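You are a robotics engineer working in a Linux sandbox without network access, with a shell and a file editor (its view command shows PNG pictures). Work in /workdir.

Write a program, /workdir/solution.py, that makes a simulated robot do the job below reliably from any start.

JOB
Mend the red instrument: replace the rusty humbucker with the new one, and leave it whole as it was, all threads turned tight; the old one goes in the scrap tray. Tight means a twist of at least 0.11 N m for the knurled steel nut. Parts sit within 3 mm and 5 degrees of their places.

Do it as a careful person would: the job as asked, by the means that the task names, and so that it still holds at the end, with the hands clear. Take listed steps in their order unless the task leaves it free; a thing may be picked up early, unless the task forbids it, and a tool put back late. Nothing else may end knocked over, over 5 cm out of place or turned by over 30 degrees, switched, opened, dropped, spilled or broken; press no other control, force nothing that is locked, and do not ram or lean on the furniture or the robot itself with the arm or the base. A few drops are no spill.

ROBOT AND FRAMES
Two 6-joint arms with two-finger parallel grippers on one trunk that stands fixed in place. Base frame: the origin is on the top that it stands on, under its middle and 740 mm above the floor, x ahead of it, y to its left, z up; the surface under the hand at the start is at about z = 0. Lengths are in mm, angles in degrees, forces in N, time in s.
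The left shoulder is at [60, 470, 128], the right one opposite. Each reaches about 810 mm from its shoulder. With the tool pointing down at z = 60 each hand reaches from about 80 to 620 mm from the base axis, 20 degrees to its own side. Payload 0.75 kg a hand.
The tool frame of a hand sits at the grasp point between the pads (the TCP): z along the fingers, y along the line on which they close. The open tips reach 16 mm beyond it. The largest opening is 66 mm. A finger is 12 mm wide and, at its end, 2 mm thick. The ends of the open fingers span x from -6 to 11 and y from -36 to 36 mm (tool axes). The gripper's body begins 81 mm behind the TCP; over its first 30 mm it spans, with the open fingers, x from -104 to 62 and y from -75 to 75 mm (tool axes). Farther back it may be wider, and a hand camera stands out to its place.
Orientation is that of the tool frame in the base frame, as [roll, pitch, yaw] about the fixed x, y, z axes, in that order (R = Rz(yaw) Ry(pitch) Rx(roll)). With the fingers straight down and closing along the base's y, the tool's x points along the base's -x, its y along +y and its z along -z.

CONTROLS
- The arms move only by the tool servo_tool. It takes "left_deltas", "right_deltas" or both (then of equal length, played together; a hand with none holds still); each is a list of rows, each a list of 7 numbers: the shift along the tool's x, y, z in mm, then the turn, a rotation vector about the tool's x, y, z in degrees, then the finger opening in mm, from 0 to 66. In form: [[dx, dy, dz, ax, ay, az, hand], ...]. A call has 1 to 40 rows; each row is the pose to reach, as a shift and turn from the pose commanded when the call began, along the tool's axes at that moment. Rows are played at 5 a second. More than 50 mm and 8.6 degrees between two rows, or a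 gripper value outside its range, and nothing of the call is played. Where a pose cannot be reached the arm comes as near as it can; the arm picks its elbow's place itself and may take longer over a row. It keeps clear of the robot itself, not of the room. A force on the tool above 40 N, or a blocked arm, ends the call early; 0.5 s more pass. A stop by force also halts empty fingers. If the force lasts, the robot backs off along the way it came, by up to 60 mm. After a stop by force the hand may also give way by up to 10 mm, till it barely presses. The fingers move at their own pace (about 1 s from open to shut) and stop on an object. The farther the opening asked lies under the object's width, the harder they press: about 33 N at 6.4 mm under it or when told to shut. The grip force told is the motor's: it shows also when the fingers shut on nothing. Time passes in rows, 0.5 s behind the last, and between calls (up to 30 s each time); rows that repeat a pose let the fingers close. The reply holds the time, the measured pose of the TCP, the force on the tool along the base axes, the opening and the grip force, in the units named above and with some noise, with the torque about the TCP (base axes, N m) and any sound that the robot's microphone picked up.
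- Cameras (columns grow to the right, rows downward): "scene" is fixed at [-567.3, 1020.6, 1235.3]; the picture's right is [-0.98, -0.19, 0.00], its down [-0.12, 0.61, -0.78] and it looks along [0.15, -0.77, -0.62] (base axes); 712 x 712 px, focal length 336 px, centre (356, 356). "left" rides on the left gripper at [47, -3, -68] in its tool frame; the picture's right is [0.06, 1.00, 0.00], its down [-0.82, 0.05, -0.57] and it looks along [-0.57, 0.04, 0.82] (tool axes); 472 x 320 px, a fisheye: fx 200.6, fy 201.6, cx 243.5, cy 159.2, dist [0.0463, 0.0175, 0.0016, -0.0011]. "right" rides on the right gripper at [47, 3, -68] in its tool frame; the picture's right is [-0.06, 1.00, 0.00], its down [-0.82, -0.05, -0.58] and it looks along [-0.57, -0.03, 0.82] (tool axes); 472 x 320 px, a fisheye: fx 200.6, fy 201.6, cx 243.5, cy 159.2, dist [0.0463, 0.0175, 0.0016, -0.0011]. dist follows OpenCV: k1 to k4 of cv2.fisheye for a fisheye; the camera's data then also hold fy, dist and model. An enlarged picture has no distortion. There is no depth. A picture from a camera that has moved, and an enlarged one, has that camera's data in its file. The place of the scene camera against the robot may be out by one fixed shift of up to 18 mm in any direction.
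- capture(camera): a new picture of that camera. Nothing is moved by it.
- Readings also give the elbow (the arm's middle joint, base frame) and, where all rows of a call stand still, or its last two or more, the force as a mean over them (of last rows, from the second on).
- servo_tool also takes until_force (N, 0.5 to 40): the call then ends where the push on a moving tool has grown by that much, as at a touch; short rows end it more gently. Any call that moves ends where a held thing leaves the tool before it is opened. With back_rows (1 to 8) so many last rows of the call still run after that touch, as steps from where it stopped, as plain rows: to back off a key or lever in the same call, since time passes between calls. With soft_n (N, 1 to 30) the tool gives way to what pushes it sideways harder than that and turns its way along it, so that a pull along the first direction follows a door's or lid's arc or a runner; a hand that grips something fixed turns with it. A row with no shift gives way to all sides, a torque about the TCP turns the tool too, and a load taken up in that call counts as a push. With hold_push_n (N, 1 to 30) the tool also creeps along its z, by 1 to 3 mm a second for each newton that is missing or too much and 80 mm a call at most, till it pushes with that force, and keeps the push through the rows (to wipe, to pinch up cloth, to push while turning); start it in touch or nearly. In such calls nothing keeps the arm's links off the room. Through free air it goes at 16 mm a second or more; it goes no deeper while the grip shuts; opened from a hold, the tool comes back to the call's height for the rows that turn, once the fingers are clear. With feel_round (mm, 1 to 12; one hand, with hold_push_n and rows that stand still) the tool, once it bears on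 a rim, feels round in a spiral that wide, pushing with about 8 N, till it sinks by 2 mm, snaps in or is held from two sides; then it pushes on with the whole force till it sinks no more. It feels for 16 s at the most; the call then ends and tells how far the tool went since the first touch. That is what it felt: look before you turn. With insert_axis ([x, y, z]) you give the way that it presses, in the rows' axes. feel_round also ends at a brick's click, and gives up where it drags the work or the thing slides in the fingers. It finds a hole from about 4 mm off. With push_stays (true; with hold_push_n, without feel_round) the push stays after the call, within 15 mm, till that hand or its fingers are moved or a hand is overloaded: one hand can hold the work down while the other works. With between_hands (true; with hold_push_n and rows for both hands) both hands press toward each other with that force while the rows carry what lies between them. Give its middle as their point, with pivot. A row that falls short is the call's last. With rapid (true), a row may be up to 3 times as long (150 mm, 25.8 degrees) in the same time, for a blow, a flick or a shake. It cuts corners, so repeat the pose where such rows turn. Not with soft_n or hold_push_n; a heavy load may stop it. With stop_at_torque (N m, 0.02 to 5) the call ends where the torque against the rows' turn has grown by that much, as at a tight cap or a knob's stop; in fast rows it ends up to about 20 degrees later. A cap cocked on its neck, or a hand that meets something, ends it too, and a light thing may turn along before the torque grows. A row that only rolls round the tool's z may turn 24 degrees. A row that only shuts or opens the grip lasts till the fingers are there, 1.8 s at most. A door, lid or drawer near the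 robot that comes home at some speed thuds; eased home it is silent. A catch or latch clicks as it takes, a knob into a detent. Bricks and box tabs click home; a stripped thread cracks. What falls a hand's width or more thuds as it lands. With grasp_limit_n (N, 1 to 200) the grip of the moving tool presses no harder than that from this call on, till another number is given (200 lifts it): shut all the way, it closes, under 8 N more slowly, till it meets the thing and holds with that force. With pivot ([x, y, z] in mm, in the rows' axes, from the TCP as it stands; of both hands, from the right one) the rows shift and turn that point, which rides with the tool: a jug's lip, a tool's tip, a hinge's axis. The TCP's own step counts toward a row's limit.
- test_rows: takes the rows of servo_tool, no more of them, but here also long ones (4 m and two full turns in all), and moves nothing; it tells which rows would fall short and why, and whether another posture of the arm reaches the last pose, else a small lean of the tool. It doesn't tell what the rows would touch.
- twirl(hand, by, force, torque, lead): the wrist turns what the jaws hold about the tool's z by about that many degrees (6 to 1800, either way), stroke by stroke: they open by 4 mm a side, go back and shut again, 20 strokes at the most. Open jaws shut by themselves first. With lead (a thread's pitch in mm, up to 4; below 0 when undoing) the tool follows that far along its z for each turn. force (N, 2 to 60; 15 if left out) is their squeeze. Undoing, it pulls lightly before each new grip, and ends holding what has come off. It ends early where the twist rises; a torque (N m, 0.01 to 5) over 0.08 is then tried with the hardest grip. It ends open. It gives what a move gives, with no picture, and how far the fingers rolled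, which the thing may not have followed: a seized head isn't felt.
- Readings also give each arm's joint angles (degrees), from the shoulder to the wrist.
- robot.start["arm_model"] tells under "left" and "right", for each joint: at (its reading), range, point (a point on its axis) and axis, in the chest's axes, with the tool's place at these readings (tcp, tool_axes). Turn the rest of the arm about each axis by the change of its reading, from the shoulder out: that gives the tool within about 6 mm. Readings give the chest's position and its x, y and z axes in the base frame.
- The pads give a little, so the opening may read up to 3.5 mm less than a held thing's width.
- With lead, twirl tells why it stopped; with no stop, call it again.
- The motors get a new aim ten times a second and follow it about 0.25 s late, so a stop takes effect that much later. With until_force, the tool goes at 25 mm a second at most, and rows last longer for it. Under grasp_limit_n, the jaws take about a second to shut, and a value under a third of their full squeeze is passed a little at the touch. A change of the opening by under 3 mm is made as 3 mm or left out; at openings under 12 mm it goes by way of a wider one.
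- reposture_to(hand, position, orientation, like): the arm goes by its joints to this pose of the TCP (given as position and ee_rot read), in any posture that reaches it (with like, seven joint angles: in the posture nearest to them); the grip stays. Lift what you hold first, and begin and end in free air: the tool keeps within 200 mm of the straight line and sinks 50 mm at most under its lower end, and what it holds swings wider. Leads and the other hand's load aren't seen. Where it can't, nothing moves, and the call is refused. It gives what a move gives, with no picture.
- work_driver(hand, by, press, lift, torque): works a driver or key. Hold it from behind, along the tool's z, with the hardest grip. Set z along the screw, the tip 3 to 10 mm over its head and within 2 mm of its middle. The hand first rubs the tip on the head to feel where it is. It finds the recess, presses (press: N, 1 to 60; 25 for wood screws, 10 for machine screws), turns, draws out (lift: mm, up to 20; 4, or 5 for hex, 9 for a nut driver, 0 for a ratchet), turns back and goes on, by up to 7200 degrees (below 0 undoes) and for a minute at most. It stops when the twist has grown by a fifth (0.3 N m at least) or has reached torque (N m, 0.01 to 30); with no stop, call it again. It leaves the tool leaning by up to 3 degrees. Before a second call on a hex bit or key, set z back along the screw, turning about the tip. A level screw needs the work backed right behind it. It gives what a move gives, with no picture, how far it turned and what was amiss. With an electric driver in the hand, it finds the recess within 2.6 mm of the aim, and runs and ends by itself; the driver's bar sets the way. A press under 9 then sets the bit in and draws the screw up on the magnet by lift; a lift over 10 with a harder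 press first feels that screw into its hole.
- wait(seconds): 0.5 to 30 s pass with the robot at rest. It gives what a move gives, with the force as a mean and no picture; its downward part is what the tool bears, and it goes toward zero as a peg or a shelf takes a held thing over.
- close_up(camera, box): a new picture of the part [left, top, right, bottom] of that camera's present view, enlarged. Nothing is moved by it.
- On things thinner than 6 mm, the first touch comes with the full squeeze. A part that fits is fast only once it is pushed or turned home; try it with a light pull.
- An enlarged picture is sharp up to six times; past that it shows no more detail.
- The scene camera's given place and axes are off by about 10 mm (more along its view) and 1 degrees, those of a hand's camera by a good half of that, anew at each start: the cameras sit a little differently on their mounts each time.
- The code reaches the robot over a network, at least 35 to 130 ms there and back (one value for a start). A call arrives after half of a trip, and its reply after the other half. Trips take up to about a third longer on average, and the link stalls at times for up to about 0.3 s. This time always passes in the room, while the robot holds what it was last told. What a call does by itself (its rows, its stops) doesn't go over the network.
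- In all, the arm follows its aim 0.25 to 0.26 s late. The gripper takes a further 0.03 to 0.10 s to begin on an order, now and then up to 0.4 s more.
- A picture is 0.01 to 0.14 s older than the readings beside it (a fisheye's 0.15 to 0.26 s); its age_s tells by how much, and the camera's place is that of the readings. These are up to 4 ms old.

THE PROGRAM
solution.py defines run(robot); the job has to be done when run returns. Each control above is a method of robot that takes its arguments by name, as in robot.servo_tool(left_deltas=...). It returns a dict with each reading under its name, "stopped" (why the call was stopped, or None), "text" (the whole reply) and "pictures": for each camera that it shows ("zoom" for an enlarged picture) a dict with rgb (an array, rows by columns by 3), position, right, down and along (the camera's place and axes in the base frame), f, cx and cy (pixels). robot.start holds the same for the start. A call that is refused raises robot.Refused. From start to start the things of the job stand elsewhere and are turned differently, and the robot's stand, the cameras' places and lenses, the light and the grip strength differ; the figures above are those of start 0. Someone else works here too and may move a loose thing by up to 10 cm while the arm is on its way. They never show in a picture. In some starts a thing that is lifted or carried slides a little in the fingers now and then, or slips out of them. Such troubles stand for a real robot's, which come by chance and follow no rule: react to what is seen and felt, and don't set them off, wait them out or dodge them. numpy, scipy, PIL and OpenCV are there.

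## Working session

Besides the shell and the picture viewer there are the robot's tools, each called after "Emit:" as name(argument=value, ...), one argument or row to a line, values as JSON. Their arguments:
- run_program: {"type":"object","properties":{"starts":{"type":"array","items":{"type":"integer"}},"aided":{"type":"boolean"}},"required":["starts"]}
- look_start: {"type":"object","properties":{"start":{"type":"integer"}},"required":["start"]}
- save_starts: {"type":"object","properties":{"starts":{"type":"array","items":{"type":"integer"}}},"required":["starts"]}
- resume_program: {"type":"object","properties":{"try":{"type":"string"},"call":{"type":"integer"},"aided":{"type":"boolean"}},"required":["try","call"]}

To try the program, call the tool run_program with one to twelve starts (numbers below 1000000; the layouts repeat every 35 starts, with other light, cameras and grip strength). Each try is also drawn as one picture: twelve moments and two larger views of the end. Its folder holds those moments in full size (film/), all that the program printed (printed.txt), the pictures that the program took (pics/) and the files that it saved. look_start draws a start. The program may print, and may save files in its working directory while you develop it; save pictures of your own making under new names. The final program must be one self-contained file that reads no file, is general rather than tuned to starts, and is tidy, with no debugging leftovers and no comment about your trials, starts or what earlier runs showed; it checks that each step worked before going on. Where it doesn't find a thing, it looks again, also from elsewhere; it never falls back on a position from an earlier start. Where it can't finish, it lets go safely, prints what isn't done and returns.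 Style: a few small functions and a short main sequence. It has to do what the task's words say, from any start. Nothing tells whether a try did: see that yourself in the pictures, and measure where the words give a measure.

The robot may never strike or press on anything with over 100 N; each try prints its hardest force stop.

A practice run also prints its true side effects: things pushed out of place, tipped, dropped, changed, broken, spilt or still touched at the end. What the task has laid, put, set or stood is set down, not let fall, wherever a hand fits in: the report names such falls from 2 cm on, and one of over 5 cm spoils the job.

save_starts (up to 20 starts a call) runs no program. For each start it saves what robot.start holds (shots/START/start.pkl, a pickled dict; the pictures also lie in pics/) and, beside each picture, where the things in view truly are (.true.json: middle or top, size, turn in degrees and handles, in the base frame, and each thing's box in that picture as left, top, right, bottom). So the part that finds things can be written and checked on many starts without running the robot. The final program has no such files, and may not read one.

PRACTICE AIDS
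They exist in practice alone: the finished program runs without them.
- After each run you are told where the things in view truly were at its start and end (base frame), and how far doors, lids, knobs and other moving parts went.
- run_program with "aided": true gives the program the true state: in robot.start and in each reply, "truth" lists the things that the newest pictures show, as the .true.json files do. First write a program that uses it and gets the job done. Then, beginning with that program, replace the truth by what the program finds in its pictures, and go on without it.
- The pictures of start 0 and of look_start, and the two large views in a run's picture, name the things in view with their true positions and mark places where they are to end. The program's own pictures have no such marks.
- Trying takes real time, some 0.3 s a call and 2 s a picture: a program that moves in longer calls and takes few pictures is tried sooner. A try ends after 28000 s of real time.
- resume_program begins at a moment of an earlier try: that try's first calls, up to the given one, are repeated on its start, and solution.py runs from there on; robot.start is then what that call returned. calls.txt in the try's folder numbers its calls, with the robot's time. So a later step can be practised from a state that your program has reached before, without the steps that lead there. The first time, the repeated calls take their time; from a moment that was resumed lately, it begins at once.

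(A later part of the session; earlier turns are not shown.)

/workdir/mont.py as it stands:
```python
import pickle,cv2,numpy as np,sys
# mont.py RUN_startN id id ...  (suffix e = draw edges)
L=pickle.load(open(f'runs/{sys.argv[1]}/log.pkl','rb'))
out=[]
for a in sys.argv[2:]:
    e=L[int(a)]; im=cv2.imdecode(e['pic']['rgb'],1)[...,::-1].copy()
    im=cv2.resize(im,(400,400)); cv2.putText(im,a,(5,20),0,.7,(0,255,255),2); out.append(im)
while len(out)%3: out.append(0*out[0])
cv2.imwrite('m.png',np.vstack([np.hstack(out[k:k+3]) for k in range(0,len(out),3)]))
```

Emit:
run_program(
  starts=[212,216,223,224,225,226],
  aided=true,
)

```text
start 212: the program ran to its end; ended at 698 s after 567 calls; force stops 0; side effects: none; picture: runs/089_start212/film.png
truly, at the start (base frame, mm): new humbucker middle [267.0, -391.0, 14.0], turned -76.0 degrees; scratch plate middle [349.0, 17.0, 58.0], turned -90.0 degrees; knurled steel nut middle [277.0, 65.0, 56.0], turned -90.0 degrees; knurled steel nut middle [270.0, 15.0, 56.0], turned -90.0 degrees; knurled steel nut middle [266.0, -33.0, 56.0], turned -90.0 degrees; dome knob middle [277.0, 65.0, 71.0], turned -90.0 degrees; dome knob middle [270.0, 15.0, 71.0], turned -90.0 degrees; rusty humbucker middle [366.0, -13.0, 50.0], turned -90.0 degrees; scrap tray top [433.0, -359.0, 4.0], turned -101.0 degrees; scrap tray middle [433.0, -359.0, 15.0], turned -101.0 degrees; leaflet middle [630.0, -210.0, 133.0], turned -90.0 degrees; bass tuner middle [202.0, 325.0, 28.0], turned -92.0 degrees
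truly, at the end (base frame, mm): new humbucker middle [267.0, -391.0, 14.0], turned -76.0 degrees; scratch plate middle [349.0, 17.0, 58.0], turned -90.0 degrees; knurled steel nut middle [202.0, 224.0, 4.0], turned -117.0 degrees; dome knob middle [245.0, 180.0, 9.0], turned -89.0 degrees; dome knob middle [226.0, 136.0, 9.0], turned -90.0 degrees; rusty humbucker middle [366.0, -13.0, 50.0], turned -90.0 degrees; scrap tray top [433.0, -359.0, 4.0], turned -101.0 degrees; bass tuner middle [202.0, 325.0, 28.0], turned -92.0 degrees; bass tuner middle [204.0, 440.0, 28.0], turned -88.0 degrees; scrap tray middle [433.0, -359.0, 15.0], turned -101.0 degrees; bass tuner middle [201.0, 555.0, 28.0], turned -94.0 degrees; leaflet middle [630.0, -210.0, 133.0], turned -90.0 degrees; bass neck middle [415.0, 566.0, 13.0], turned -90.0 degrees; folded teal t-shirt middle [324.0, -648.0, 31.0], turned -89.0 degrees; folded teal t-shirt middle [327.0, -644.0, 10.0], turned -91.0 degrees

start 216: the program ran to its end; ended at 649 s after 489 calls; force stops 0; side effects: none; picture: runs/089_start216/film.png
truly, at the start (base frame, mm): new humbucker middle [273.0, -289.0, 14.0], turned 98.0 degrees; scratch plate middle [349.0, 17.0, 58.0], turned -90.0 degrees; knurled steel nut middle [266.0, -33.0, 56.0], turned -90.0 degrees; dome knob middle [277.0, 65.0, 71.0], turned -90.0 degrees; dome knob middle [270.0, 15.0, 71.0], turned -90.0 degrees; rusty humbucker middle [366.0, -13.0, 50.0], turned -90.0 degrees; scrap tray top [364.0, -426.0, 4.0], turned -88.0 degrees; scrap tray middle [364.0, -426.0, 15.0], turned -88.0 degrees; leaflet middle [617.0, -191.0, 133.0], turned -93.0 degrees; folded teal t-shirt middle [324.0, -648.0, 31.0], turned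 -89.0 degrees; folded teal t-shirt middle [327.0, -644.0, 10.0], turned -91.0 degrees; bass tuner middle [202.0, 325.0, 28.0], turned -92.0 degrees
truly, at the end (base frame, mm): new humbucker middle [273.0, -289.0, 14.0], turned 98.0 degrees; scratch plate middle [349.0, 17.0, 58.0], turned -90.0 degrees; knurled steel nut middle [201.0, 230.0, 4.0], turned 71.0 degrees; dome knob middle [245.0, 177.0, 9.0], turned -89.0 degrees; dome knob middle [230.0, 132.0, 9.0], turned -39.0 degrees; rusty humbucker middle [366.0, -13.0, 50.0], turned -90.0 degrees; scrap tray top [364.0, -426.0, 4.0], turned -88.0 degrees; bass tuner middle [202.0, 325.0, 28.0], turned -92.0 degrees; bass tuner middle [204.0, 440.0, 28.0], turned -88.0 degrees; scrap tray middle [364.0, -426.0, 15.0], turned -88.0 degrees; bass tuner middle [201.0, 555.0, 28.0], turned -94.0 degrees; leaflet middle [617.0, -191.0, 133.0], turned -93.0 degrees; bass neck middle [415.0, 566.0, 13.0], turned -90.0 degrees; folded teal t-shirt middle [324.0, -648.0, 31.0], turned -89.0 degrees; folded teal t-shirt middle [327.0, -644.0, 10.0], turned -91.0 degrees

start 223: the program ran to its end; ended at 626 s after 451 calls; force stops 0; side effects: none; picture: runs/089_start223/film.png
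truly, at the start (base frame, mm): new humbucker middle [294.0, -349.0, 14.0], turned 15.0 degrees; scratch plate middle [349.0, 17.0, 58.0], turned -90.0 degrees; knurled steel nut middle [277.0, 65.0, 56.0], turned -90.0 degrees; knurled steel nut middle [270.0, 15.0, 56.0], turned -90.0 degrees; knurled steel nut middle [266.0, -33.0, 56.0], turned -90.0 degrees; dome knob middle [277.0, 65.0, 71.0], turned -90.0 degrees; dome knob middle [270.0, 15.0, 71.0], turned -90.0 degrees; rusty humbucker middle [366.0, -13.0, 50.0], turned -90.0 degrees; scrap tray top [431.0, -416.0, 4.0], turned -88.0 degrees; scrap tray middle [431.0, -416.0, 15.0], turned -88.0 degrees; leaflet middle [597.0, -64.0, 133.0], turned -87.0 degrees; folded teal t-shirt middle [324.0, -648.0, 31.0], turned -89.0 degrees; folded teal t-shirt middle [327.0, -644.0, 10.0], turned -91.0 degrees; bass tuner middle [202.0, 325.0, 28.0], turned -92.0 degrees
truly, at the end (base frame, mm): new humbucker middle [294.0, -349.0, 14.0], turned 15.0 degrees; scratch plate middle [349.0, 17.0, 58.0], turned -90.0 degrees; knurled steel nut middle [199.0, 225.0, 4.0], turned -71.0 degrees; dome knob middle [246.0, 178.0, 9.0], turned -91.0 degrees; dome knob middle [229.0, 136.0, 9.0], turned -42.0 degrees; rusty humbucker middle [366.0, -13.0, 50.0], turned -90.0 degrees; scrap tray top [431.0, -416.0, 4.0], turned -88.0 degrees; bass tuner middle [202.0, 325.0, 28.0], turned -92.0 degrees; bass tuner middle [204.0, 440.0, 28.0], turned -88.0 degrees; scrap tray middle [431.0, -416.0, 15.0], turned -88.0 degrees; bass tuner middle [201.0, 555.0, 28.0], turned -94.0 degrees; bass neck middle [415.0, 566.0, 13.0], turned -90.0 degrees; leaflet middle [597.0, -64.0, 133.0], turned -87.0 degrees; folded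 teal t-shirt middle [324.0, -648.0, 31.0], turned -89.0 degrees; folded teal t-shirt middle [327.0, -644.0, 10.0], turned -91.0 degrees

start 224: the program ran to its end; ended at 693 s after 612 calls; force stops 0; side effects: none; picture: runs/089_start224/film.png
truly, at the start (base frame, mm): new humbucker middle [197.0, -245.0, 14.0], turned -88.0 degrees; scratch plate middle [349.0, 17.0, 58.0], turned -90.0 degrees; knurled steel nut middle [277.0, 65.0, 56.0], turned -90.0 degrees; knurled steel nut middle [270.0, 15.0, 56.0], turned -90.0 degrees; knurled steel nut middle [266.0, -33.0, 56.0], turned -90.0 degrees; dome knob middle [277.0, 65.0, 71.0], turned -90.0 degrees; dome knob middle [270.0, 15.0, 71.0], turned -90.0 degrees; rusty humbucker middle [366.0, -13.0, 50.0], turned -90.0 degrees; scrap tray top [368.0, -344.0, 4.0], turned -68.0 degrees; scrap tray middle [368.0, -344.0, 15.0], turned -68.0 degrees; leaflet middle [628.0, -213.0, 133.0], turned -92.0 degrees; bass tuner middle [202.0, 325.0, 28.0], turned -92.0 degrees; folded teal t-shirt middle [324.0, -648.0, 31.0], turned -89.0 degrees; folded teal t-shirt middle [327.0, -644.0, 10.0], turned -91.0 degrees
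truly, at the end (base frame, mm): new humbucker middle [197.0, -245.0, 14.0], turned -88.0 degrees; scratch plate middle [350.0, 17.0, 58.0], turned -90.0 degrees; knurled steel nut middle [180.0, 146.0, 4.0], turned -144.0 degrees; dome knob middle [245.0, 181.0, 9.0], turned -90.0 degrees; dome knob middle [231.0, 136.0, 9.0], turned -39.0 degrees; rusty humbucker middle [366.0, -13.0, 50.0], turned -90.0 degrees; scrap tray top [368.0, -344.0, 4.0], turned -68.0 degrees; bass tuner middle [202.0, 325.0, 28.0], turned -92.0 degrees; scrap tray middle [368.0, -344.0, 15.0], turned -68.0 degrees; bass tuner middle [204.0, 440.0, 28.0], turned -88.0 degrees; leaflet middle [628.0, -213.0, 133.0], turned -92.0 degrees; folded teal t-shirt middle [324.0, -648.0, 31.0], turned -89.0 degrees; folded teal t-shirt middle [327.0, -644.0, 10.0], turned -91.0 degrees; bass tuner middle [201.0, 555.0, 28.0], turned -94.0 degrees

start 225: the program ran to its end; ended at 763 s after 779 calls; force stops 0; side effects: none; picture: runs/089_start225/film.png
truly, at the start (base frame, mm): new humbucker middle [86.0, -244.0, 14.0], turned -84.0 degrees; scratch plate middle [349.0, 17.0, 58.0], turned -90.0 degrees; knurled steel nut middle [270.0, 15.0, 56.0], turned -90.0 degrees; knurled steel nut middle [266.0, -33.0, 56.0], turned -90.0 degrees; dome knob middle [277.0, 65.0, 71.0], turned -90.0 degrees; dome knob middle [270.0, 15.0, 71.0], turned -90.0 degrees; rusty humbucker middle [366.0, -13.0, 50.0], turned -90.0 degrees; scrap tray top [361.0, -364.0, 4.0], turned -97.0 degrees; scrap tray middle [361.0, -364.0, 15.0], turned -97.0 degrees; folded teal t-shirt middle [324.0, -648.0, 31.0], turned -89.0 degrees; folded teal t-shirt middle [327.0, -644.0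, 10.0], turned -91.0 degrees; leaflet middle [629.0, -167.0, 133.0], turned -90.0 degrees; bass tuner middle [202.0, 325.0, 28.0], turned -92.0 degrees
truly, at the end (base frame, mm): new humbucker middle [86.0, -244.0, 14.0], turned -84.0 degrees; scratch plate middle [349.0, 17.0, 58.0], turned -90.0 degrees; knurled steel nut middle [198.0, 240.0, 4.0], turned -71.0 degrees; dome knob middle [247.0, 178.0, 9.0], turned -91.0 degrees; dome knob middle [218.0, 140.0, 9.0], turned -90.0 degrees; rusty humbucker middle [366.0, -13.0, 50.0], turned -90.0 degrees; scrap tray top [361.0, -364.0, 4.0], turned -97.0 degrees; bass tuner middle [202.0, 325.0, 28.0], turned -92.0 degrees; bass tuner middle [204.0, 440.0, 28.0], turned -88.0 degrees; scrap tray middle [361.0, -364.0, 15.0], turned -97.0 degrees; bass tuner middle [201.0, 555.0, 28.0], turned -94.0 degrees; leaflet middle [629.0, -167.0, 133.0], turned -90.0 degrees; bass neck middle [415.0, 566.0, 13.0], turned -90.0 degrees; folded teal t-shirt middle [324.0, -648.0, 31.0], turned -89.0 degrees; folded teal t-shirt middle [327.0, -644.0, 10.0], turned -91.0 degrees

start 226: the program ran to its end; ended at 1158 s after 938 calls; force stops 0; side effects: none; picture: runs/089_start226/film.png
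truly, at the start (base frame, mm): new humbucker middle [286.0, -292.0, 14.0], turned -54.0 degrees; scratch plate middle [349.0, 17.0, 58.0], turned -90.0 degrees; knurled steel nut middle [277.0, 65.0, 56.0], turned -90.0 degrees; knurled steel nut middle [270.0, 15.0, 56.0], turned -90.0 degrees; knurled steel nut middle [266.0, -33.0, 56.0], turned -90.0 degrees; dome knob middle [277.0, 65.0, 71.0], turned -90.0 degrees; dome knob middle [270.0, 15.0, 71.0], turned -90.0 degrees; rusty humbucker middle [366.0, -13.0, 50.0], turned -90.0 degrees; scrap tray top [374.0, -421.0, 4.0], turned -96.0 degrees; bass neck middle [415.0, 566.0, 13.0], turned -90.0 degrees; bass tuner middle [204.0, 440.0, 28.0], turned -88.0 degrees; bass tuner middle [201.0, 555.0, 28.0], turned -94.0 degrees; bass tuner middle [202.0, 325.0, 28.0], turned -92.0 degrees; bass tuner middle [204.0, 670.0, 28.0], turned -87.0 degrees; leaflet middle [606.0, 757.0, 133.0], turned -90.0 degrees; scrap tray middle [374.0, -421.0, 15.0], turned -96.0 degrees
truly, at the end (base frame, mm): new humbucker middle [286.0, -292.0, 14.0], turned -54.0 degrees; scratch plate middle [349.0, 17.0, 58.0], turned -90.0 degrees; dome knob middle [245.0, 179.0, 9.0], turned -97.0 degrees; dome knob middle [230.0, 133.0, 9.0], turned -88.0 degrees; rusty humbucker middle [366.0, -13.0, 50.0], turned -90.0 degrees; scrap tray top [374.0, -421.0, 4.0], turned -96.0 degrees; bass tuner middle [202.0, 325.0, 28.0], turned -92.0 degrees; scrap tray middle [374.0, -421.0, 15.0], turned -96.0 degrees; bass tuner middle [204.0, 440.0, 28.0], turned -88.0 degrees; bass neck middle [415.0, 566.0, 13.0], turned -90.0 degrees; leaflet middle [598.0, -184.0, 133.0], turned -89.0 degrees; bass tuner middle [201.0, 555.0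, 28.0], turned -94.0 degrees; folded teal t-shirt middle [324.0, -648.0, 31.0], turned -89.0 degrees; folded teal t-shirt middle [327.0, -644.0, 10.0], turned -91.0 degrees; bass tuner middle [204.0, 670.0, 28.0], turned -87.0 degrees
```

```bash
cd /workdir && for s in 212 216 223 224 225 226; do echo "-- $s"; grep -E "^==.*undo|DROPPED|Trying|Beginning|FAILED|FINISHED|> search nut" runs/089_start$s/printed.txt | cut -c1-190; done
```

```text
-- 212
== undo0 call 148
DROPPED nut at [279.  75. 104.] c 212
Trying again: the nut slipped out of the fingers
 > search nut [280.2  74.3  56.7   2.8   1.2] mid [280.  74.  61.] true [([277.0, 65.0, 61.0], -68.0, 0, [57.0, 65.0])]
== undo1 call 249
DROPPED nut at [275.  46. 135.] c 317
Trying again: the nut slipped out of the fingers
 > search nut [273.7  23.9  56.4   2.9   1.1] mid [274.  24.  60.] true [([270.0, 15.0, 61.0], -57.0, 0, [57.0, 65.0])]
== undo2 call 360
DROPPED nut at [223. 146. 135.] c 434
Trying again: the nut slipped out of the fingers
 > search nut [131.8 120.6   7.7 -11.1   2.3] mid [132. 121.  12.] true [([131.0, 123.0, 4.0], 138.0, 180, [0.0, 8.0])]
FINISHED
-- 216
== undo0 call 156
DROPPED nut at [278.  64. 121.] c 213
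Trying again: the nut slipped out of the fingers
 > search nut [278.4  62.1  57.2   1.8   1.3] mid [278.  62.  61.] true [([277.0, 65.0, 61.0], -68.0, 0, [57.0, 65.0])]
== undo1 call 253
DROPPED nut at [269.  17. 118.] c 310
Trying again: the nut slipped out of the fingers
 > search nut [248.5  42.9  52.3  -2.5   2.1] mid [249.  43.  56.] true [([247.0, 46.0, 57.0], -72.0, 0, [53.0, 61.0])]
== undo2 call 353
DROPPED nut at [225. 120. 137.] c 424
Trying again: the nut slipped out of the fingers
 > search nut [219.5  64.8   0.6   2.1   1. ] mid [220.  65.   5.] true [([218.0, 67.0, 4.0], 52.0, 0, [0.0, 8.0])]
FINISHED
-- 223
Beginning the step again: the left hand met something on its way
Beginning the step again: the left hand met something on its way
== undo0 call 158
DROPPED nut at [278.  66. 135.] c 211
Trying again: the nut slipped out of the fingers
 > search nut [278.7  67.   57.1   2.3   1.7] mid [279.  67.  61.] true [([277.0, 65.0, 61.0], -71.0, 0, [57.0, 65.0])]
== undo1 call 247
DROPPED nut at [272.  15. 118.] c 310
Trying again: the nut slipped out of the fingers
 > search nut [271.8  17.   56.5  -0.3   1.3] mid [272.  17.  61.] true [([270.0, 15.0, 61.0], -63.0, 0, [57.0, 65.0])]
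== undo2 call 349
DROPPED nut at [228. 110. 134.] c 409
Trying again: the nut slipped out of the fingers
 > search nut [248.2  41.9  51.8   1.3   1.2] mid [248.  42.  56.] true [([246.0, 41.0, 57.0], -72.0, 0, [53.0, 61.0])]
FINISHED
-- 224
== undo0 call 190
DROPPED nut at [271.  62. 107.] c 250
Trying again: the nut slipped out of the fingers
 > search nut [295.8 182.8   8.8 -39.9  91.7] mid [299. 180.   9.] true [([301.0, 188.0, 8.0], 50.0, 90, [-3.0, 19.0])]
Trying again: the nut lies out of the left hand's reach
 > search nut [ 192.3   36.8   -0.5 -100.5    1.3] mid [192.  37.   4.] true [([194.0, 44.0, 4.0], 64.0, 180, [0.0, 8.0])]
== undo1 call 374
DROPPED nut at [266.   8. 105.] c 426
Trying again: the nut slipped out of the fingers
 > search nut [267.    6.6  55.4   3.6   1.7] mid [267.   7.  59.] true [([270.0, 15.0, 61.0], -75.0, 0, [57.0, 65.0])]
== undo2 call 460
DROPPED nut at [216.  61. 139.] c 523
Trying again: the nut slipped out of the fingers
 > search nut [239.6  10.8  50.2   4.2   0.9] mid [240.  11.  54.] true [([242.0, 19.0, 57.0], -71.0, 0, [53.0, 61.0])]
Trying again: the nut lies out of the left hand's reach
 > search nut [239.6  11.   50.3   6.6   1.1] mid [240.  11.  54.] true [([242.0, 19.0, 57.0], -71.0, 0, [53.0, 61.0])]
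FINISHED
-- 225
== undo0 call 150
DROPPED nut at [273.  66. 119.] c 210
Trying again: the nut slipped out of the fingers
 > search nut [ 271.9   77.5   59.1 -228.4   89.2] mid [275.  75.  59.] true [([273.0, 79.0, 61.0], 42.0, 90, [50.0, 72.0])]
== undo1 call 524
DROPPED nut at [276.  35. 135.] c 594
Trying again: the nut slipped out of the fingers
 > search nut [270.2  10.7  56.9   0.5   1. ] mid [270.  11.  61.] true [([270.0, 15.0, 61.0], -72.0, 0, [57.0, 65.0])]
== undo2 call 637
DROPPED nut at [218. 154. 137.] c 707
Trying again: the nut slipped out of the fingers
 > search nut [230.1  97.4   0.9   1.5   1.2] mid [230.  97.   5.] true [([229.0, 101.0, 4.0], -73.0, 0, [0.0, 8.0])]
FINISHED
-- 226
== undo0 call 168
DROPPED nut at [272.  53. 117.] c 231
Trying again: the nut slipped out of the fingers
 > search nut [273.5  52.7  57.1   0.1   1.5] mid [274.  53.  61.] true [([277.0, 65.0, 61.0], -63.0, 0, [57.0, 65.0])]
== undo1 call 278
DROPPED nut at [252.  28. 137.] c 352
Trying again: the nut slipped out of the fingers
 > search nut [265.6   2.6  56.4  -1.    0.9] mid [266.   3.  60.] true [([270.0, 15.0, 61.0], -70.0, 0, [57.0, 65.0])]
== undo2 call 392
DROPPED nut at [217. 129. 138.] c 493
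Trying again: the nut slipped out of the fingers
 > search nut [293.2 175.6  -8.5   4.3   5.5] mid [293. 175.  -5.] true [([294.0, 166.0, 4.0], 171.0, 0, [0.0, 8.0])]
Trying again: the nut lies out of the left hand's reach
 > search nut [196.8 184.8 -13.7  -1.    4.8] mid [197. 184. -10.] true [([197.0, 177.0, 4.0], 164.0, 0, [0.0, 8.0])]
Trying again: the nut lies out of the left hand's reach
 > search nut [294.1 175.4 -12.7   2.7   6.1] mid [294. 175.  -9.] true [([293.0, 163.0, 4.0], 168.0, 0, [0.0, 8.0])]
Trying again: the nut lies out of the left hand's reach
FAILED undo2 the nut is nowhere to be seen || 3.84 times; it has an f, cx and cy of its own ['run', 'carry_out', 'undo_nut', 'take_off', 'handle', 'g', 'search', 'search']
```

```bash
cd /workdir && sed -n '/^== pull0/,/^== undo0/p' runs/089_start223/printed.txt | cut -c1-200 | head -120
```

```text
== pull0 call 82
  r travel [ 300. -280.  220.] miss [-0.4 -0.3  0.7] [ 0.  -0.1  0.2] gap 66.0 c83 
  r travel [ 300. -280.  220.] miss [-0.6  0.7  0.2] [ 0.1 -0.2  0. ] gap 66.0 c84 
  l travel [250.  178.9 200. ] miss [-0.7  2.5 -2.2] [ 0.7  0.1 -0.1] gap 66.0 c85 
  l travel [250.  178.9 200. ] miss [ 0.2 -1.6  2.2] [-0.4 -0.1  0. ] gap 66.0 c86 
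   fit closed_model #[28, 29] share 0.90 ev 10.0 d [ 0.12  0.83 -0.4 ] [-0.32 -0.02  0.16]
 > fix True [-0.12 -0.83 -0.9  -0.29 -0.29 -1.56]
 > free_spot [248.  178.    0.    0.2   0. ]
 > choose_grasp knob [278.5  67.   62.    0.2   0. ] [-0.  0.  0. -0. -0. -0.] 32.0
  l travel [278.5  67.  142. ] miss [0.3 0.7 1.5] [-0.3  0.2  0.2] gap 32.0 c92 
 > tune left sag [-0.03 -0.97 -0.61 -0.02  0.11  0.02] friction [0.09 0.75 0.48 0.14 0.18 0.19]
  l travel [278.5  67.  142. ] miss [-0.1  1.7  0.2] [-0.   0.1 -0.2] gap 32.0 c99 
   fit closed_model #[30, 31] share 0.98 ev 11.6 d [ 0.4  -0.77  0.24] [ 0.26  0.23 -0.19]
 > fix True [-0.53 -0.06 -1.14 -0.55 -0.53 -1.37]
   fit knob_model #[32] share 0.96 ev 4.7 d [-0.04  0.07  0.72] [ 0.16 -0.59 -0.15]
  l travel [278.2  66.9 104.4] miss [-0.1 -0.3 -0. ] [ 0.1  0.  -0.2] gap 32.0 c103 
   fit closed_model #[33, 34] share 0.99 ev 10.7 d [-0.26  0.1  -0.09] [ 0.   -0.1  -0.02]
 > fix True [-0.26 -0.16 -1.05 -0.55 -0.43 -1.35]
   fit knob_model #[35] share 0.97 ev 4.8 d [-0.04 -0.11 -0.23] [0.13 0.33 1.18]
  l feel [278.4  66.9  82.5] miss [ 0.2 -0.7  2.6] [-0.4 -0.1 -0.4] gap 32.0 c107 
  l home_in [278.6  66.8  82.5] miss [-0.2  0.6 -1.2] [0. 0. 0.] gap 32.0 c108 
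  l grip at [278.9  66.4  83.8] j6 64.6 F [-2.7, 4.2, 0.4] Tz 0.02 gap 20.0 c109 
  l take [278.9  66.4 113.8] miss [-0.8  0.7 -0.2] [-0.1 -0.  -0. ] gap 20.0 c110 heard: pop
   fit knob_model #[36] share 0.98 ev 4.3 d [-0.33 -0.01 -0.53] [-0.79 -0.25 -0.89]
 > see_held True [ 0.7  -0.06  1.7   0.81 -0.31  0.91]
   fit knob_model #[37] share 0.76 ev 3.1 d [ 0.36  0.06 -0.7 ] [0.39 1.27 0.68]
 > notice_bore 
  l rise [279.7  65.7 136. ] miss [-0.1 -0.1  0.7] [0. 0. 0.] gap 20.0 c113 
  l travel [248.8 177.8 136. ] miss [-0.3  0.  -1.7] [0.4 0.1 0. ] gap 20.0 c114 
  l travel [248.8 177.8  51.7] miss [-0.  -0.2  0.8] [0.1 0.  0. ] gap 20.0 c115 
  l feel [248.8 177.8   1.7] miss [  0.4  -0.6 -20.2] [-0.  -0.1  0. ] gap 20.0 c117 stopped in row 11 (left hand): the force on the tool changed by as much as was asked; the commanded pose now lies o
  l feel [248.8 177.8   1.7] miss [  0.6  -1.4 -20.1] [-0.1 -0.2  0. ] gap 20.0 c119 stopped in row 3 (left hand): the force on the tool changed by as much as was asked; the commanded pose now lies on
  l feel [248.8 177.8   1.7] miss [  0.8  -1.8 -20.1] [-0.2 -0.2  0. ] gap 20.0 c121 stopped in row 4 (left hand): the force on the tool changed by as much as was asked; the commanded pose now lies on
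  l grip at [248.3 179.4  22. ] j6 59.4 F [0.0, -0.2, -1.5] Tz -0.01 gap 31.0 c122 
  l release [248.7 178.8  62. ] miss [-0.6  1.2 -3.3] [ 0.4  0.3 -0. ] gap 31.0 c123 
   fit knob_model #[38] share 0.98 ev 4.8 d [-0.03  0.13  0.68] [-0.05  0.02 -0.38]
== pull1 call 124
  l travel [250.  178.9 200. ] miss [ 0.1  0.3 -2.6] [ 0.3  0.  -0.2] gap 31.0 c125 
   fit closed_model #[39, 40] share 0.89 ev 10.9 d [ 0.28  0.64 -0.61] [-0.44 -0.07  0.16]
 > fix True [-0.54 -0.8  -0.45 -0.11 -0.35 -1.51]
 > free_spot [232.  134.    0.   50.2   0. ]
 > choose_grasp knob [271.7  16.9  62.    0.2   0. ] [ 0.  0.  0. -0. -0. -0.] 32.0
  l travel [271.7  16.9 142. ] miss [-0.3 -0.5  3.4] [-0.5 -0.1 -0.1] gap 31.0 c131 
  l travel [271.7  16.9 142. ] miss [ 0.  -0.2  3. ] [-0.5 -0.2 -0.1] gap 31.0 c132 
   fit closed_model #[41, 42] share 1.00 ev 12.5 d [-0.42 -0.57  1.15] [ 0.5  -0.04 -0.14]
 > fix True [-0.13 -0.24 -1.6  -0.6  -0.32 -1.36]
   fit knob_model #[43] share 0.99 ev 4.9 d [-0.08  0.1   0.32] [-0.1  -0.33  0.05]
  l travel [271.4  17.1 104. ] miss [-0.6  0.1  2.4] [-0.6 -0.4  0.2] gap 31.0 c136 
   fit closed_model #[44, 45] share 1.00 ev 11.6 d [-0.25  0.23 -0.31] [-0.13 -0.05 -0.03]
 > fix True [ 0.13 -0.47 -1.29 -0.47 -0.27 -1.33]
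   fit knob_model #[46] share 0.95 ev 4.7 d [ 0.15 -0.16 -0.16] [0.62 0.12 1.19]
  l feel [271.7  16.8  82.2] miss [-0.1 -1.9  6.9] [-0.7 -0.2 -0.2] gap 31.0 c140 
  l home_in [271.7  16.8  82.2] miss [ 0.8 -0.6  4.2] [-0.4 -0.3  0.1] gap 31.0 c141 
  l home_in [271.8  16.6  82.2] miss [-0.   0.4  0.3] [ 0.1  0.  -0.2] gap 31.0 c142 
  l grip at [271.7  16.4  82.3] j6 68.0 F [2.0, -3.0, 1.3] Tz 0.0 gap 20.0 c143 
  l take [271.7  16.4 112.3] miss [ 0.4 -1.   4.6] [-0.8 -0.2  0.1] gap 20.0 c144 heard: pop
   fit knob_model #[47] share 0.95 ev 3.9 d [ 0.32 -0.11 -0.11] [-0.63 -0.49  0.86]
 > see_held True [-0.33 -0.01  0.5   0.63 -0.58 -0.81]
   fit knob_model #[48] share 0.80 ev 3.5 d [ 0.04 -0.01 -0.37] [-0.33  1.66  1.  ]
 > notice_bore 
  l rise [271.4  17.2 136. ] miss [-0.1 -0.   4.9] [-0.5 -0.3 -0. ] gap 20.0 c147 
  l travel [232.1 133.8 136. ] miss [1.  0.5 0.5] [ 0.   0.  -0.2] gap 20.0 c148 
  l travel [232.1 133.8  50.5] miss [ 1.3 -1.7  2.8] [-0.3 -0.1  0.2] gap 20.0 c149 
  l feel [232.1 133.8   0.5] miss [  1.   -2.4 -20. ] [-0.5 -0.1  0.1] gap 20.0 c151 stopped in row 10 (left hand): the force on the tool changed by as much as was asked; the commanded pose now lies o
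  l feel [232.1 133.8   0.5] miss [  1.5  -2.9 -19.9] [-0.7 -0.2  0.1] gap 20.0 c153 stopped in row 3 (left hand): the force on the tool changed by as much as was asked; the commanded pose now lies on
  l feel [232.1 133.8   0.5] miss [  1.7  -3.3 -20. ] [-0.7 -0.2  0.1] gap 20.0 c155 stopped in row 3 (left hand): the force on the tool changed by as much as was asked; the commanded pose now lies on
  l grip at [230.5 136.7  20.5] j6 112.5 F [0.7, -1.2, 0.6] Tz 0.01 gap 31.0 c156 
  l release [231.2 136.3  60.5] miss [-0.2  0.8 -1.6] [-0.1 -0.1  0.2] gap 31.0 c157 
   fit knob_model #[49] share 0.98 ev 4.9 d [-0.03 -0.19  0.79] [ 0.37 -0.09 -0.99]
== undo0 call 158
```

```bash
cd /workdir && sed -n '/DROPPED nut at \[217. 129. 138.\]/,$p' runs/089_start226/printed.txt | grep -v "^$" | cut -c1-190 | head -110; grep -n "free_spot" runs/089_start226/printed.txt
```

```text
DROPPED nut at [217. 129. 138.] c 493
Trying again: the nut slipped out of the fingers
  l grip at [215.8 130.2 137.7] j6 69.8 F [3.2, -6.1, 0.5] Tz -0.01 gap 10.9 c495 
  l travel [215.8 130.2 137.7] miss [0. 0. 0.] [ 0.  0. -0.] gap 66.0 c496 
   fit closed_model #[91, 92] share 1.00 ev 6.4 d [-0.91  0.39  0.29] [ 0.19  0.08 -0.65]
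 > fix True [ 1.61  0.7  -1.35  1.71  3.74 -2.08]
   fit nut_model #[96] share 0.93 ev 4.9 d [-3.83 -6.09  0.48] [-0.95  0.18  3.82]
   fit nut_model #[96] share 0.84 ev 3.6 d [-3.08 -4.61 -5.92] [-11.78  -2.39  -3.33]
   fit nut_model #[96] share 0.93 ev 4.9 d [-3.89 -6.11 -2.43] [-17.52 -17.27   5.02]
   fit nut_model #[96] share 0.93 ev 4.9 d [-3.85 -6.16 -2.44] [ -0.89 -24.72   3.68]
   fit nut_model #[96] share 0.93 ev 4.9 d [-3.82 -6.14 -2.55] [ 16.49 -17.39   4.22]
   fit nut_model #[96] share 0.94 ev 5.0 d [-3.81 -6.13 -2.54] [23.49  0.24  2.96]
   fit nut_model #[96] share 0.91 ev 4.7 d [-3.85 -6.09 -2.56] [16.25 18.63  4.96]
   fit nut_model #[96] share 0.94 ev 5.0 d [-3.83 -6.18 -2.42] [-1.2  24.68  2.51]
   fit nut_model #[96] share 0.92 ev 4.8 d [-17.81  -6.11   0.49] [-1.21 -0.06  3.83]
   fit nut_model #[96] share 0.92 ev 4.8 d [-13.75 -15.97   0.5 ] [-0.56  0.47  2.58]
   fit nut_model #[96] share 0.92 ev 4.8 d [ -3.85 -20.11   0.57] [-0.94  0.26  3.  ]
   fit nut_model #[96] share 0.93 ev 4.9 d [  6.09 -16.02   0.49] [-1.34 -0.16  3.6 ]
   fit nut_model #[96] share 0.93 ev 4.9 d [10.16 -6.1   0.53] [-0.94  0.19  3.46]
   fit nut_model #[96] share 0.92 ev 4.8 d [6.05 3.83 0.46] [-0.57  0.61  4.55]
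   fit nut_model #[96] share 0.92 ev 4.8 d [-3.84  7.91  0.51] [-0.82  0.28  3.38]
   fit nut_model #[96] share 0.93 ev 4.9 d [-13.73   3.8    0.51] [-0.96  0.15  3.44]
   fit nut_model #[99] share 0.94 ev 5.0 d [ 5.84  6.67 -0.67] [ 0.06  0.73 -0.56]
   fit nut_model #[99] share 0.94 ev 5.0 d [ 5.85  6.69 -3.78] [-24.71   0.4   -1.61]
   fit nut_model #[99] share 0.92 ev 4.8 d [ 5.5   6.61 -3.29] [-17.64 -16.15  -1.08]
   fit nut_model #[99] share 0.92 ev 4.8 d [ 5.52  6.6  -3.32] [ -0.05 -23.74   0.45]
   fit nut_model #[99] share 0.92 ev 4.9 d [ 5.51  6.61 -3.31] [ 17.34 -16.83  -1.78]
   fit nut_model #[99] share 0.93 ev 5.0 d [ 5.54  6.6  -3.33] [24.79  1.83  0.65]
   fit nut_model #[99] share 0.94 ev 5.0 d [-8.12  6.68 -0.74] [0.06 0.72 0.06]
   fit nut_model #[99] share 0.94 ev 5.0 d [-3.94 -3.19 -0.85] [ 0.11  0.6  -1.66]
   fit nut_model #[99] share 0.94 ev 5.0 d [ 5.87 -7.31 -0.73] [ 0.08  0.69 -0.92]
   fit nut_model #[99] share 0.94 ev 5.0 d [15.66 -3.24 -0.56] [ 0.01  0.77 -0.19]
   fit nut_model #[99] share 0.94 ev 5.1 d [19.85  6.69 -0.69] [ 0.29  0.61 -1.34]
   fit nut_model #[99] share 0.94 ev 5.0 d [15.57 16.53 -0.42] [-0.07  0.87  0.88]
   fit nut_model #[99] share 0.94 ev 5.0 d [-4.   16.59 -0.76] [ 0.07  0.67 -1.01]
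  l travel [250.  130.1 200. ] miss [-0.  -0.8  4. ] [-0.9 -0.3 -0. ] gap 66.0 c510 
 > tune left sag [ 0.05 -0.83 -0.37 -0.1  -0.11  0.07] friction [0.18 0.62 0.35 0.21 0.33 0.19]
  l travel [250.  130.1 200. ] miss [-1.2 -0.   0.3] [-0.2  0.1  0.2] gap 66.0 c517 
   fit closed_model #[104, 105] share 0.90 ev 10.8 d [ 0.21 -0.23  2.94] [-1.02 -0.07 -0.36]
 > fix True [ 1.39  0.98 -4.28  2.72  3.83 -1.68]
   fit nut_model #[113] share 0.93 ev 4.9 d [3.83 6.86 1.04] [0.15 1.31 2.17]
   fit nut_model #[113] share 0.93 ev 5.0 d [ 3.86  6.89 -2.12] [-24.44   1.21   2.21]
   fit nut_model #[113] share 0.93 ev 5.0 d [ 3.85  6.87 -2.13] [-17.77 -15.95  -2.21]
   fit nut_model #[113] share 0.93 ev 4.9 d [ 3.8   6.86 -2.  ] [  0.4  -23.52   2.87]
   fit nut_model #[113] share 0.92 ev 4.8 d [ 3.84  6.84 -2.08] [ 17.28 -16.27  -2.29]
   fit nut_model #[113] share 0.96 ev 5.3 d [ 3.91  6.86 -2.23] [24.6   1.81  2.84]
   fit nut_model #[113] share 0.79 ev 3.5 d [ 3.64  6.73 -1.54] [14.37 14.62  0.2 ]
   fit nut_model #[113] share 0.93 ev 4.9 d [-10.12   6.88   0.92] [0.17 1.28 2.12]
   fit nut_model #[113] share 0.93 ev 4.9 d [-5.97 -3.01  0.8 ] [ 0.05  1.28 -2.66]
   fit nut_model #[113] share 0.92 ev 4.8 d [ 3.85 -7.13  0.99] [0.18 1.3  2.22]
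   fit nut_model #[113] share 0.92 ev 4.8 d [13.71 -3.04  1.08] [0.15 1.32 2.35]
   fit nut_model #[113] share 0.91 ev 4.7 d [17.79  6.85  1.12] [0.12 1.33 2.38]
   fit nut_model #[113] share 0.94 ev 5.1 d [13.71 16.76  1.07] [ 0.07  1.34 -1.82]
   fit nut_model #[113] share 0.92 ev 4.8 d [ 3.82 20.86  1.07] [0.13 1.31 2.28]
   fit nut_model #[113] share 0.93 ev 4.9 d [-5.99 16.78  0.85] [ 0.03  1.28 -2.45]
  l travel [250.  150.1 200. ] miss [-0.8 -0.7  2.2] [-0.4  0.1 -0.1] gap 66.0 c531 
  l travel [250.  150.1 200. ] miss [-0.2 -0.4  0.9] [-0.1 -0.   0.3] gap 66.0 c532 
 > fix False [ 1.39  0.98 -4.28  2.72  3.83 -1.68]
   fit nut_model #[122] share 0.90 ev 4.5 d [ 1.4   1.2  -8.66] [3.83 0.95 4.4 ]
   fit nut_model #[122] share 0.91 ev 4.6 d [  1.35   1.25 -11.54] [-19.83   1.18   2.18]
   fit nut_model #[122] share 0.92 ev 4.7 d [  1.35   1.28 -11.64] [-11.81 -16.49   3.79]
   fit nut_model #[122] share 0.86 ev 4.1 d [  1.4    1.22 -11.76] [  4.84 -23.96   5.56]
   fit nut_model #[122] share 0.91 ev 4.6 d [  1.39   1.17 -11.61] [ 21.26 -16.08   5.36]
   fit nut_model #[122] share 0.88 ev 4.2 d [  1.53   0.99 -11.85] [24.44 -0.28  6.36]
   fit nut_model #[122] share 0.83 ev 3.5 d [  2.27   1.37 -13.58] [19.21  9.45  2.53]
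   fit nut_model #[122] share 0.85 ev 3.7 d [  2.16   1.31 -12.75] [ 2.81 15.4  -0.41]
   fit nut_model #[122] share 0.83 ev 3.5 d [  2.09   1.61 -12.78] [-9.05  9.32  2.  ]
   fit nut_model #[122] share 0.89 ev 4.4 d [-12.56   1.22  -8.74] [3.5  0.67 4.1 ]
   fit nut_model #[122] share 0.89 ev 4.4 d [-8.46 -8.71 -8.77] [3.04 0.62 4.31]
   fit nut_model #[122] share 0.88 ev 4.2 d [  1.44 -12.81  -8.75] [3.2  0.67 4.27]
   fit nut_model #[122] share 0.90 ev 4.4 d [11.32 -8.73 -8.67] [2.93 0.68 5.06]
   fit nut_model #[122] share 0.89 ev 4.4 d [15.43  1.18 -8.68] [3.16 0.68 4.95]
   fit nut_model #[122] share 0.88 ev 4.3 d [11.31 11.05 -8.6 ] [2.73 0.7  5.27]
   fit nut_model #[122] share 0.88 ev 4.3 d [ 1.42 15.18 -8.68] [3.05 0.69 5.16]
   fit nut_model #[122] share 0.89 ev 4.4 d [-8.47 11.08 -8.71] [3.08 0.68 4.71]
   fit nut_model #[123] share 0.89 ev 4.4 d [-0.05  0.13 -8.02] [4.02 0.95 2.28]
   fit nut_model #[123] share 0.87 ev 4.2 d [ -0.05   0.16 -11.02] [-19.71  -1.23   1.44]
   fit nut_model #[123] share 0.89 ev 4.4 d [ -0.05   0.17 -11.19] [-11.17 -18.25   4.01]
   fit nut_model #[123] share 0.86 ev 4.1 d [ -0.05   0.1  -11.13] [  6.29 -23.94   5.25]
   fit nut_model #[123] share 0.90 ev 4.5 d [  0.01   0.05 -11.27] [ 21.61 -15.36   4.97]
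   fit nut_model #[123] share 0.85 ev 4.0 d [  0.05   0.07 -11.35] [26.76  2.33  3.51]
   fit nut_model #[123] share 0.83 ev 3.5 d [  0.81   0.3  -13.1 ] [18.52 10.05  0.91]
   fit nut_model #[123] share 0.80 ev 3.3 d [  0.77   0.25 -12.34] [ 1.59 14.97 -1.07]
   fit nut_model #[123] share 0.83 ev 3.5 d [  0.71   0.54 -12.38] [-10.43   7.02   2.9 ]
   fit nut_model #[123] share 0.89 ev 4.4 d [-14.05   0.12  -8.04] [3.77 0.94 2.82]
   fit nut_model #[123] share 0.88 ev 4.3 d [-9.94 -9.77 -8.07] [3.95 0.93 2.51]
   fit nut_model #[123] share 0.89 ev 4.3 d [ -0.06 -13.88  -7.97] [3.94 0.95 2.81]
   fit nut_model #[123] share 0.89 ev 4.3 d [ 9.84 -9.78 -7.93] [4.02 0.92 2.58]
   fit nut_model #[123] share 0.89 ev 4.3 d [13.93  0.12 -7.9 ] [4.04 0.92 2.89]
   fit nut_model #[123] share 0.88 ev 4.3 d [ 9.86 10.01 -8.01] [3.67 0.76 3.53]
   fit nut_model #[123] share 0.85 ev 3.9 d [-0.05 14.12 -8.03] [3.92 0.79 3.38]
   fit nut_model #[123] share 0.89 ev 4.4 d [-9.96 10.01 -7.97] [3.78 0.96 2.82]
 > search nut [293.2 175.6  -8.5   4.3   5.5] mid [293. 175.  -5.] true [([294.0, 166.0, 4.0], 171.0, 0, [0.0, 8.0])]
 > choose_grasp nut [293.2 175.6  -8.5   4.3   5.5] None None
 > choose_grasp nut [292.6 154.5   0.3  -0.7   2.1] [ 0.  0.  0.  0.  0. -0.] 28.0
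  l travel [250.  165.3 200. ] miss [ 0.6  1.9 -2.3] [0.8 0.  0.3] gap 66.0 c541 
  l travel [250.  165.3 200. ] miss [ 0.5 -1.   0.6] [-0.1 -0.2 -0.2] gap 66.0 c542 
   fit closed_model #[124, 125] share 0.85 ev 9.8 d [-0.46  0.33  0.15] [ 0.22  0.2  -0.03]
   fit closed_model #[124, 125] share 0.86 ev 9.8 d [-0.47  0.33  0.18] [ 0.22  0.2  -0.03]
 > fix True [ 1.86  0.65 -4.46  2.5   3.63 -1.66]
 > free_spot [200.  212.    0.   -1.3   0. ]
  l travel [295.3 153.8 136. ] miss [ 1.3 -0.1  1.5] [-0.1 -0.1 -0.1] gap 28.1 c547 
  l travel [295.3 153.8  78.3] miss [ 0.8  0.4 -1.2] [0.3 0.2 0.1] gap 28.1 c548 
   fit nut_model #[126] share 0.91 ev 4.7 d [ 2.15  4.47 -4.3 ] [ 0.47 -1.35  0.44]
  l travel [295.2 158.5  28. ] miss [-2.8  0.9 -1.6] [ 0.   0.2 -0.2] gap 28.1 c550 
   fit nut_model #[127] share 0.75 ev 3.1 d [-1.19 -2.73 -0.37] [0.89 1.06 0.38]
  l feel [294.2 155.8  13.6] miss [-0.2  1.1 -0.3] [ 0.3 -0.1 -0.3] gap 28.1 c552 
  l home_in [294.2 155.8  13.6] miss [-0.9 -0.2 -0.1] [-0.1  0.2  0.2] gap 28.1 c553 
  l grip at [294.2 156.6  13.8] j6 57.0 F [-0.6, 2.5, -0.2] Tz 0.04 gap 16.2 c554 
  l take [294.2 156.6  43.8] miss [ 0.5 -1.2  1.8] [-0.3 -0.1 -0.2] gap 16.2 c555 
95: > free_spot [244.  166.    0.   -1.3   0. ]
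129: > free_spot [226.  122.    0.   -1.3   0. ]
165: > free_spot [294.  152.    0.   -1.3   0. ]
307: > free_spot [194.  162.    0.   -1.3   0. ]
435: > free_spot [200.  212.    0.   -1.3   0. ]
619: > free_spot [200.  212.    0.   -1.3   0. ]
732: > free_spot [294.  152.    0.   -1.3   0. ]
760: > free_spot [180.  140.    0.   -1.3   0. ]
870: > free_spot [196.  184.    0.   -1.3   0. ]
```

```bash
cd /workdir && sed -n '1,/^== pull0/p' runs/089_start223/printed.txt | cut -c1-230 | grep -v "   fit" | head -90; rm -f m.png; python3 mont.py 089_start226 96 99 113 122 126 127
```

```text
== cameras call 0
Beginning the step again: the left hand met something on its way
Beginning the step again: the left hand met something on its way
  l travel [300. 260. 220.] miss [ 1.6 -1.3  0.5] [-0.2 -0.4  0.1] gap 66.0 c5 
 > tune left sag [ 0.09 -0.52 -0.52  0.04  0.08  0.08] friction [0.09 0.62 0.39 0.17 0.27 0.2 ]
  l travel [300. 260. 220.] miss [-0.3  0.1  1.5] [-0.3 -0.2  0. ] gap 66.0 c12 
  l calibrate_cameras [300.3 259.9 218.5] miss [-0.2  0.8 -0.2] [ 0.1  0.1 -0. ] gap 66.0 c13 
  l grip at [300.1 258.7 218.7] j6 41.2 F [0.3, 0.6, -0.3] Tz 0.03 gap 23.5 c14 
  l grip at [300.2 258.8 218.6] j6 41.2 F [1.3, 0.2, 1.4] Tz -0.02 gap 66.0 c16 
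  r travel [ 300. -280.  220.] miss [ 1.5  0.7 -1.7] [-0.1  0.4 -0.1] gap 66.0 c18 
 > tune right sag [-0.06 -0.6  -0.52  0.06  0.04 -0.04] friction [0.14 0.62 0.4  0.14 0.22 0.19]
  r travel [ 300. -280.  220.] miss [ 0.  -0.1  0.5] [-0.1 -0.1  0.1] gap 66.0 c25 
  r calibrate_cameras [ 300.  -279.9  219.5] miss [-0.1 -0.1  0. ] [ 0.   0.1 -0. ] gap 66.0 c26 
  r grip at [ 300.  -279.6  219.7] j6 -38.4 F [-1.1, -1.5, -1.9] Tz 0.0 gap 23.5 c27 
  r grip at [ 300.1 -279.6  219.8] j6 -38.4 F [-0.5, 0.0, -1.1] Tz 0.0 gap 66.0 c29 
== find call 30
  l travel [310.  80. 200.] miss [1.9 0.7 3.8] [-0.4 -0.5  0.1] gap 66.0 c31 
  l travel [310.  80. 200.] miss [0.1 1.3 2.4] [ 0.1 -0.3  0. ] gap 66.0 c32 
 > fix True [ 0.1   0.65 -0.74 -0.1  -0.33 -1.7 ]
  l travel [278. 160. 170.] miss [0.5 0.7 0.4] [-0.2  0.   0.1] gap 66.0 c35 
  l travel [278. 160. 170.] miss [0.6 0.6 0.4] [-0.2  0.   0.1] gap 66.0 c36 
 > fix True [ 0.74  0.92 -0.84 -0.52 -0.37 -1.53]
  l travel [278.  30. 150.] miss [1.4 0.2 2.9] [-0.3 -0.   0.1] gap 66.0 c39 
 > tune left sag [ 0.06 -1.19 -0.22 -0.03 -0.11  0.13] friction [0.09 0.81 0.45 0.18 0.24 0.18]
  l travel [278.  30. 150.] miss [-0.   0.5  0.2] [0.  0.1 0. ] gap 66.0 c46 
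 > fix True [ 0.35  1.05 -1.29 -0.61 -0.32 -1.57]
== supplies call 48
  l travel [300. 260. 220.] miss [ 1.7 -1.1 -4.2] [ 0.4  0.5 -0.1] gap 66.0 c49 
 > tune left sag [ 0.06 -0.65 -0.36 -0.06 -0.13  0.09] friction [0.14 0.62 0.4  0.16 0.24 0.21]
  l travel [300. 260. 220.] miss [-0.3  0.   1.3] [-0.1 -0.1 -0.2] gap 66.0 c56 
  r travel [ 260. -260.  200.] miss [ 0.7  0.2 -1.6] [-0.3 -0.1  0.1] gap 66.0 c57 
  r travel [ 260. -260.  200.] miss [ 0.3 -0.3  1.7] [ 0.1 -0.2  0. ] gap 66.0 c58 
 > fix True [ 2.81  5.24  1.97 -2.28 -0.88  7.16]
  r travel [ 260. -280.  200.] miss [-1.6 -0.6  0. ] [0.  0.3 0. ] gap 66.0 c66 
  r travel [ 260. -280.  200.] miss [ 0.3  0.4 -0.1] [ 0.  -0.  -0.1] gap 66.0 c67 
 > fix True [ 3.66  6.96  3.8   1.39 -0.77  6.72]
  r travel [ 330. -220.  200.] miss [ 0.5 -0.4  4. ] [ 0.4 -0.7 -0.1] gap 66.0 c71 
  r travel [ 330. -220.  200.] miss [ 0.5 -0.1  1.1] [-0.1 -0.3  0.1] gap 66.0 c72 
 > fix True [ 2.19  5.56  0.72 -3.1  -0.58  6.8 ]
 > search scrap tray [ 451.7 -424.6  -14.2   -0.2    4.4] mid [ 453. -424.    1.] true [([431.0, -416.0, 15.0], -88.0, 0, [0.0, 30.0])]
  r travel [ 260. -260.  200.] miss [ 0.7 -0.2 -0.6] [-0.2  0.2  0.1] gap 66.0 c77 
  r travel [ 260. -260.  200.] miss [ 1.3 -1.   1.1] [-0.  -0.2  0.1] gap 66.0 c78 
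 > fix True [ 2.99  5.14  2.02 -2.19 -1.07  7.22]
 > search new humbucker [ 297.4 -347.2    0.6 -254.5    0.6] mid [ 298. -347.   14.] true [([294.0, -349.0, 14.0], 15.0, 0, [0.0, 27.0])]
== pull0 call 82
```

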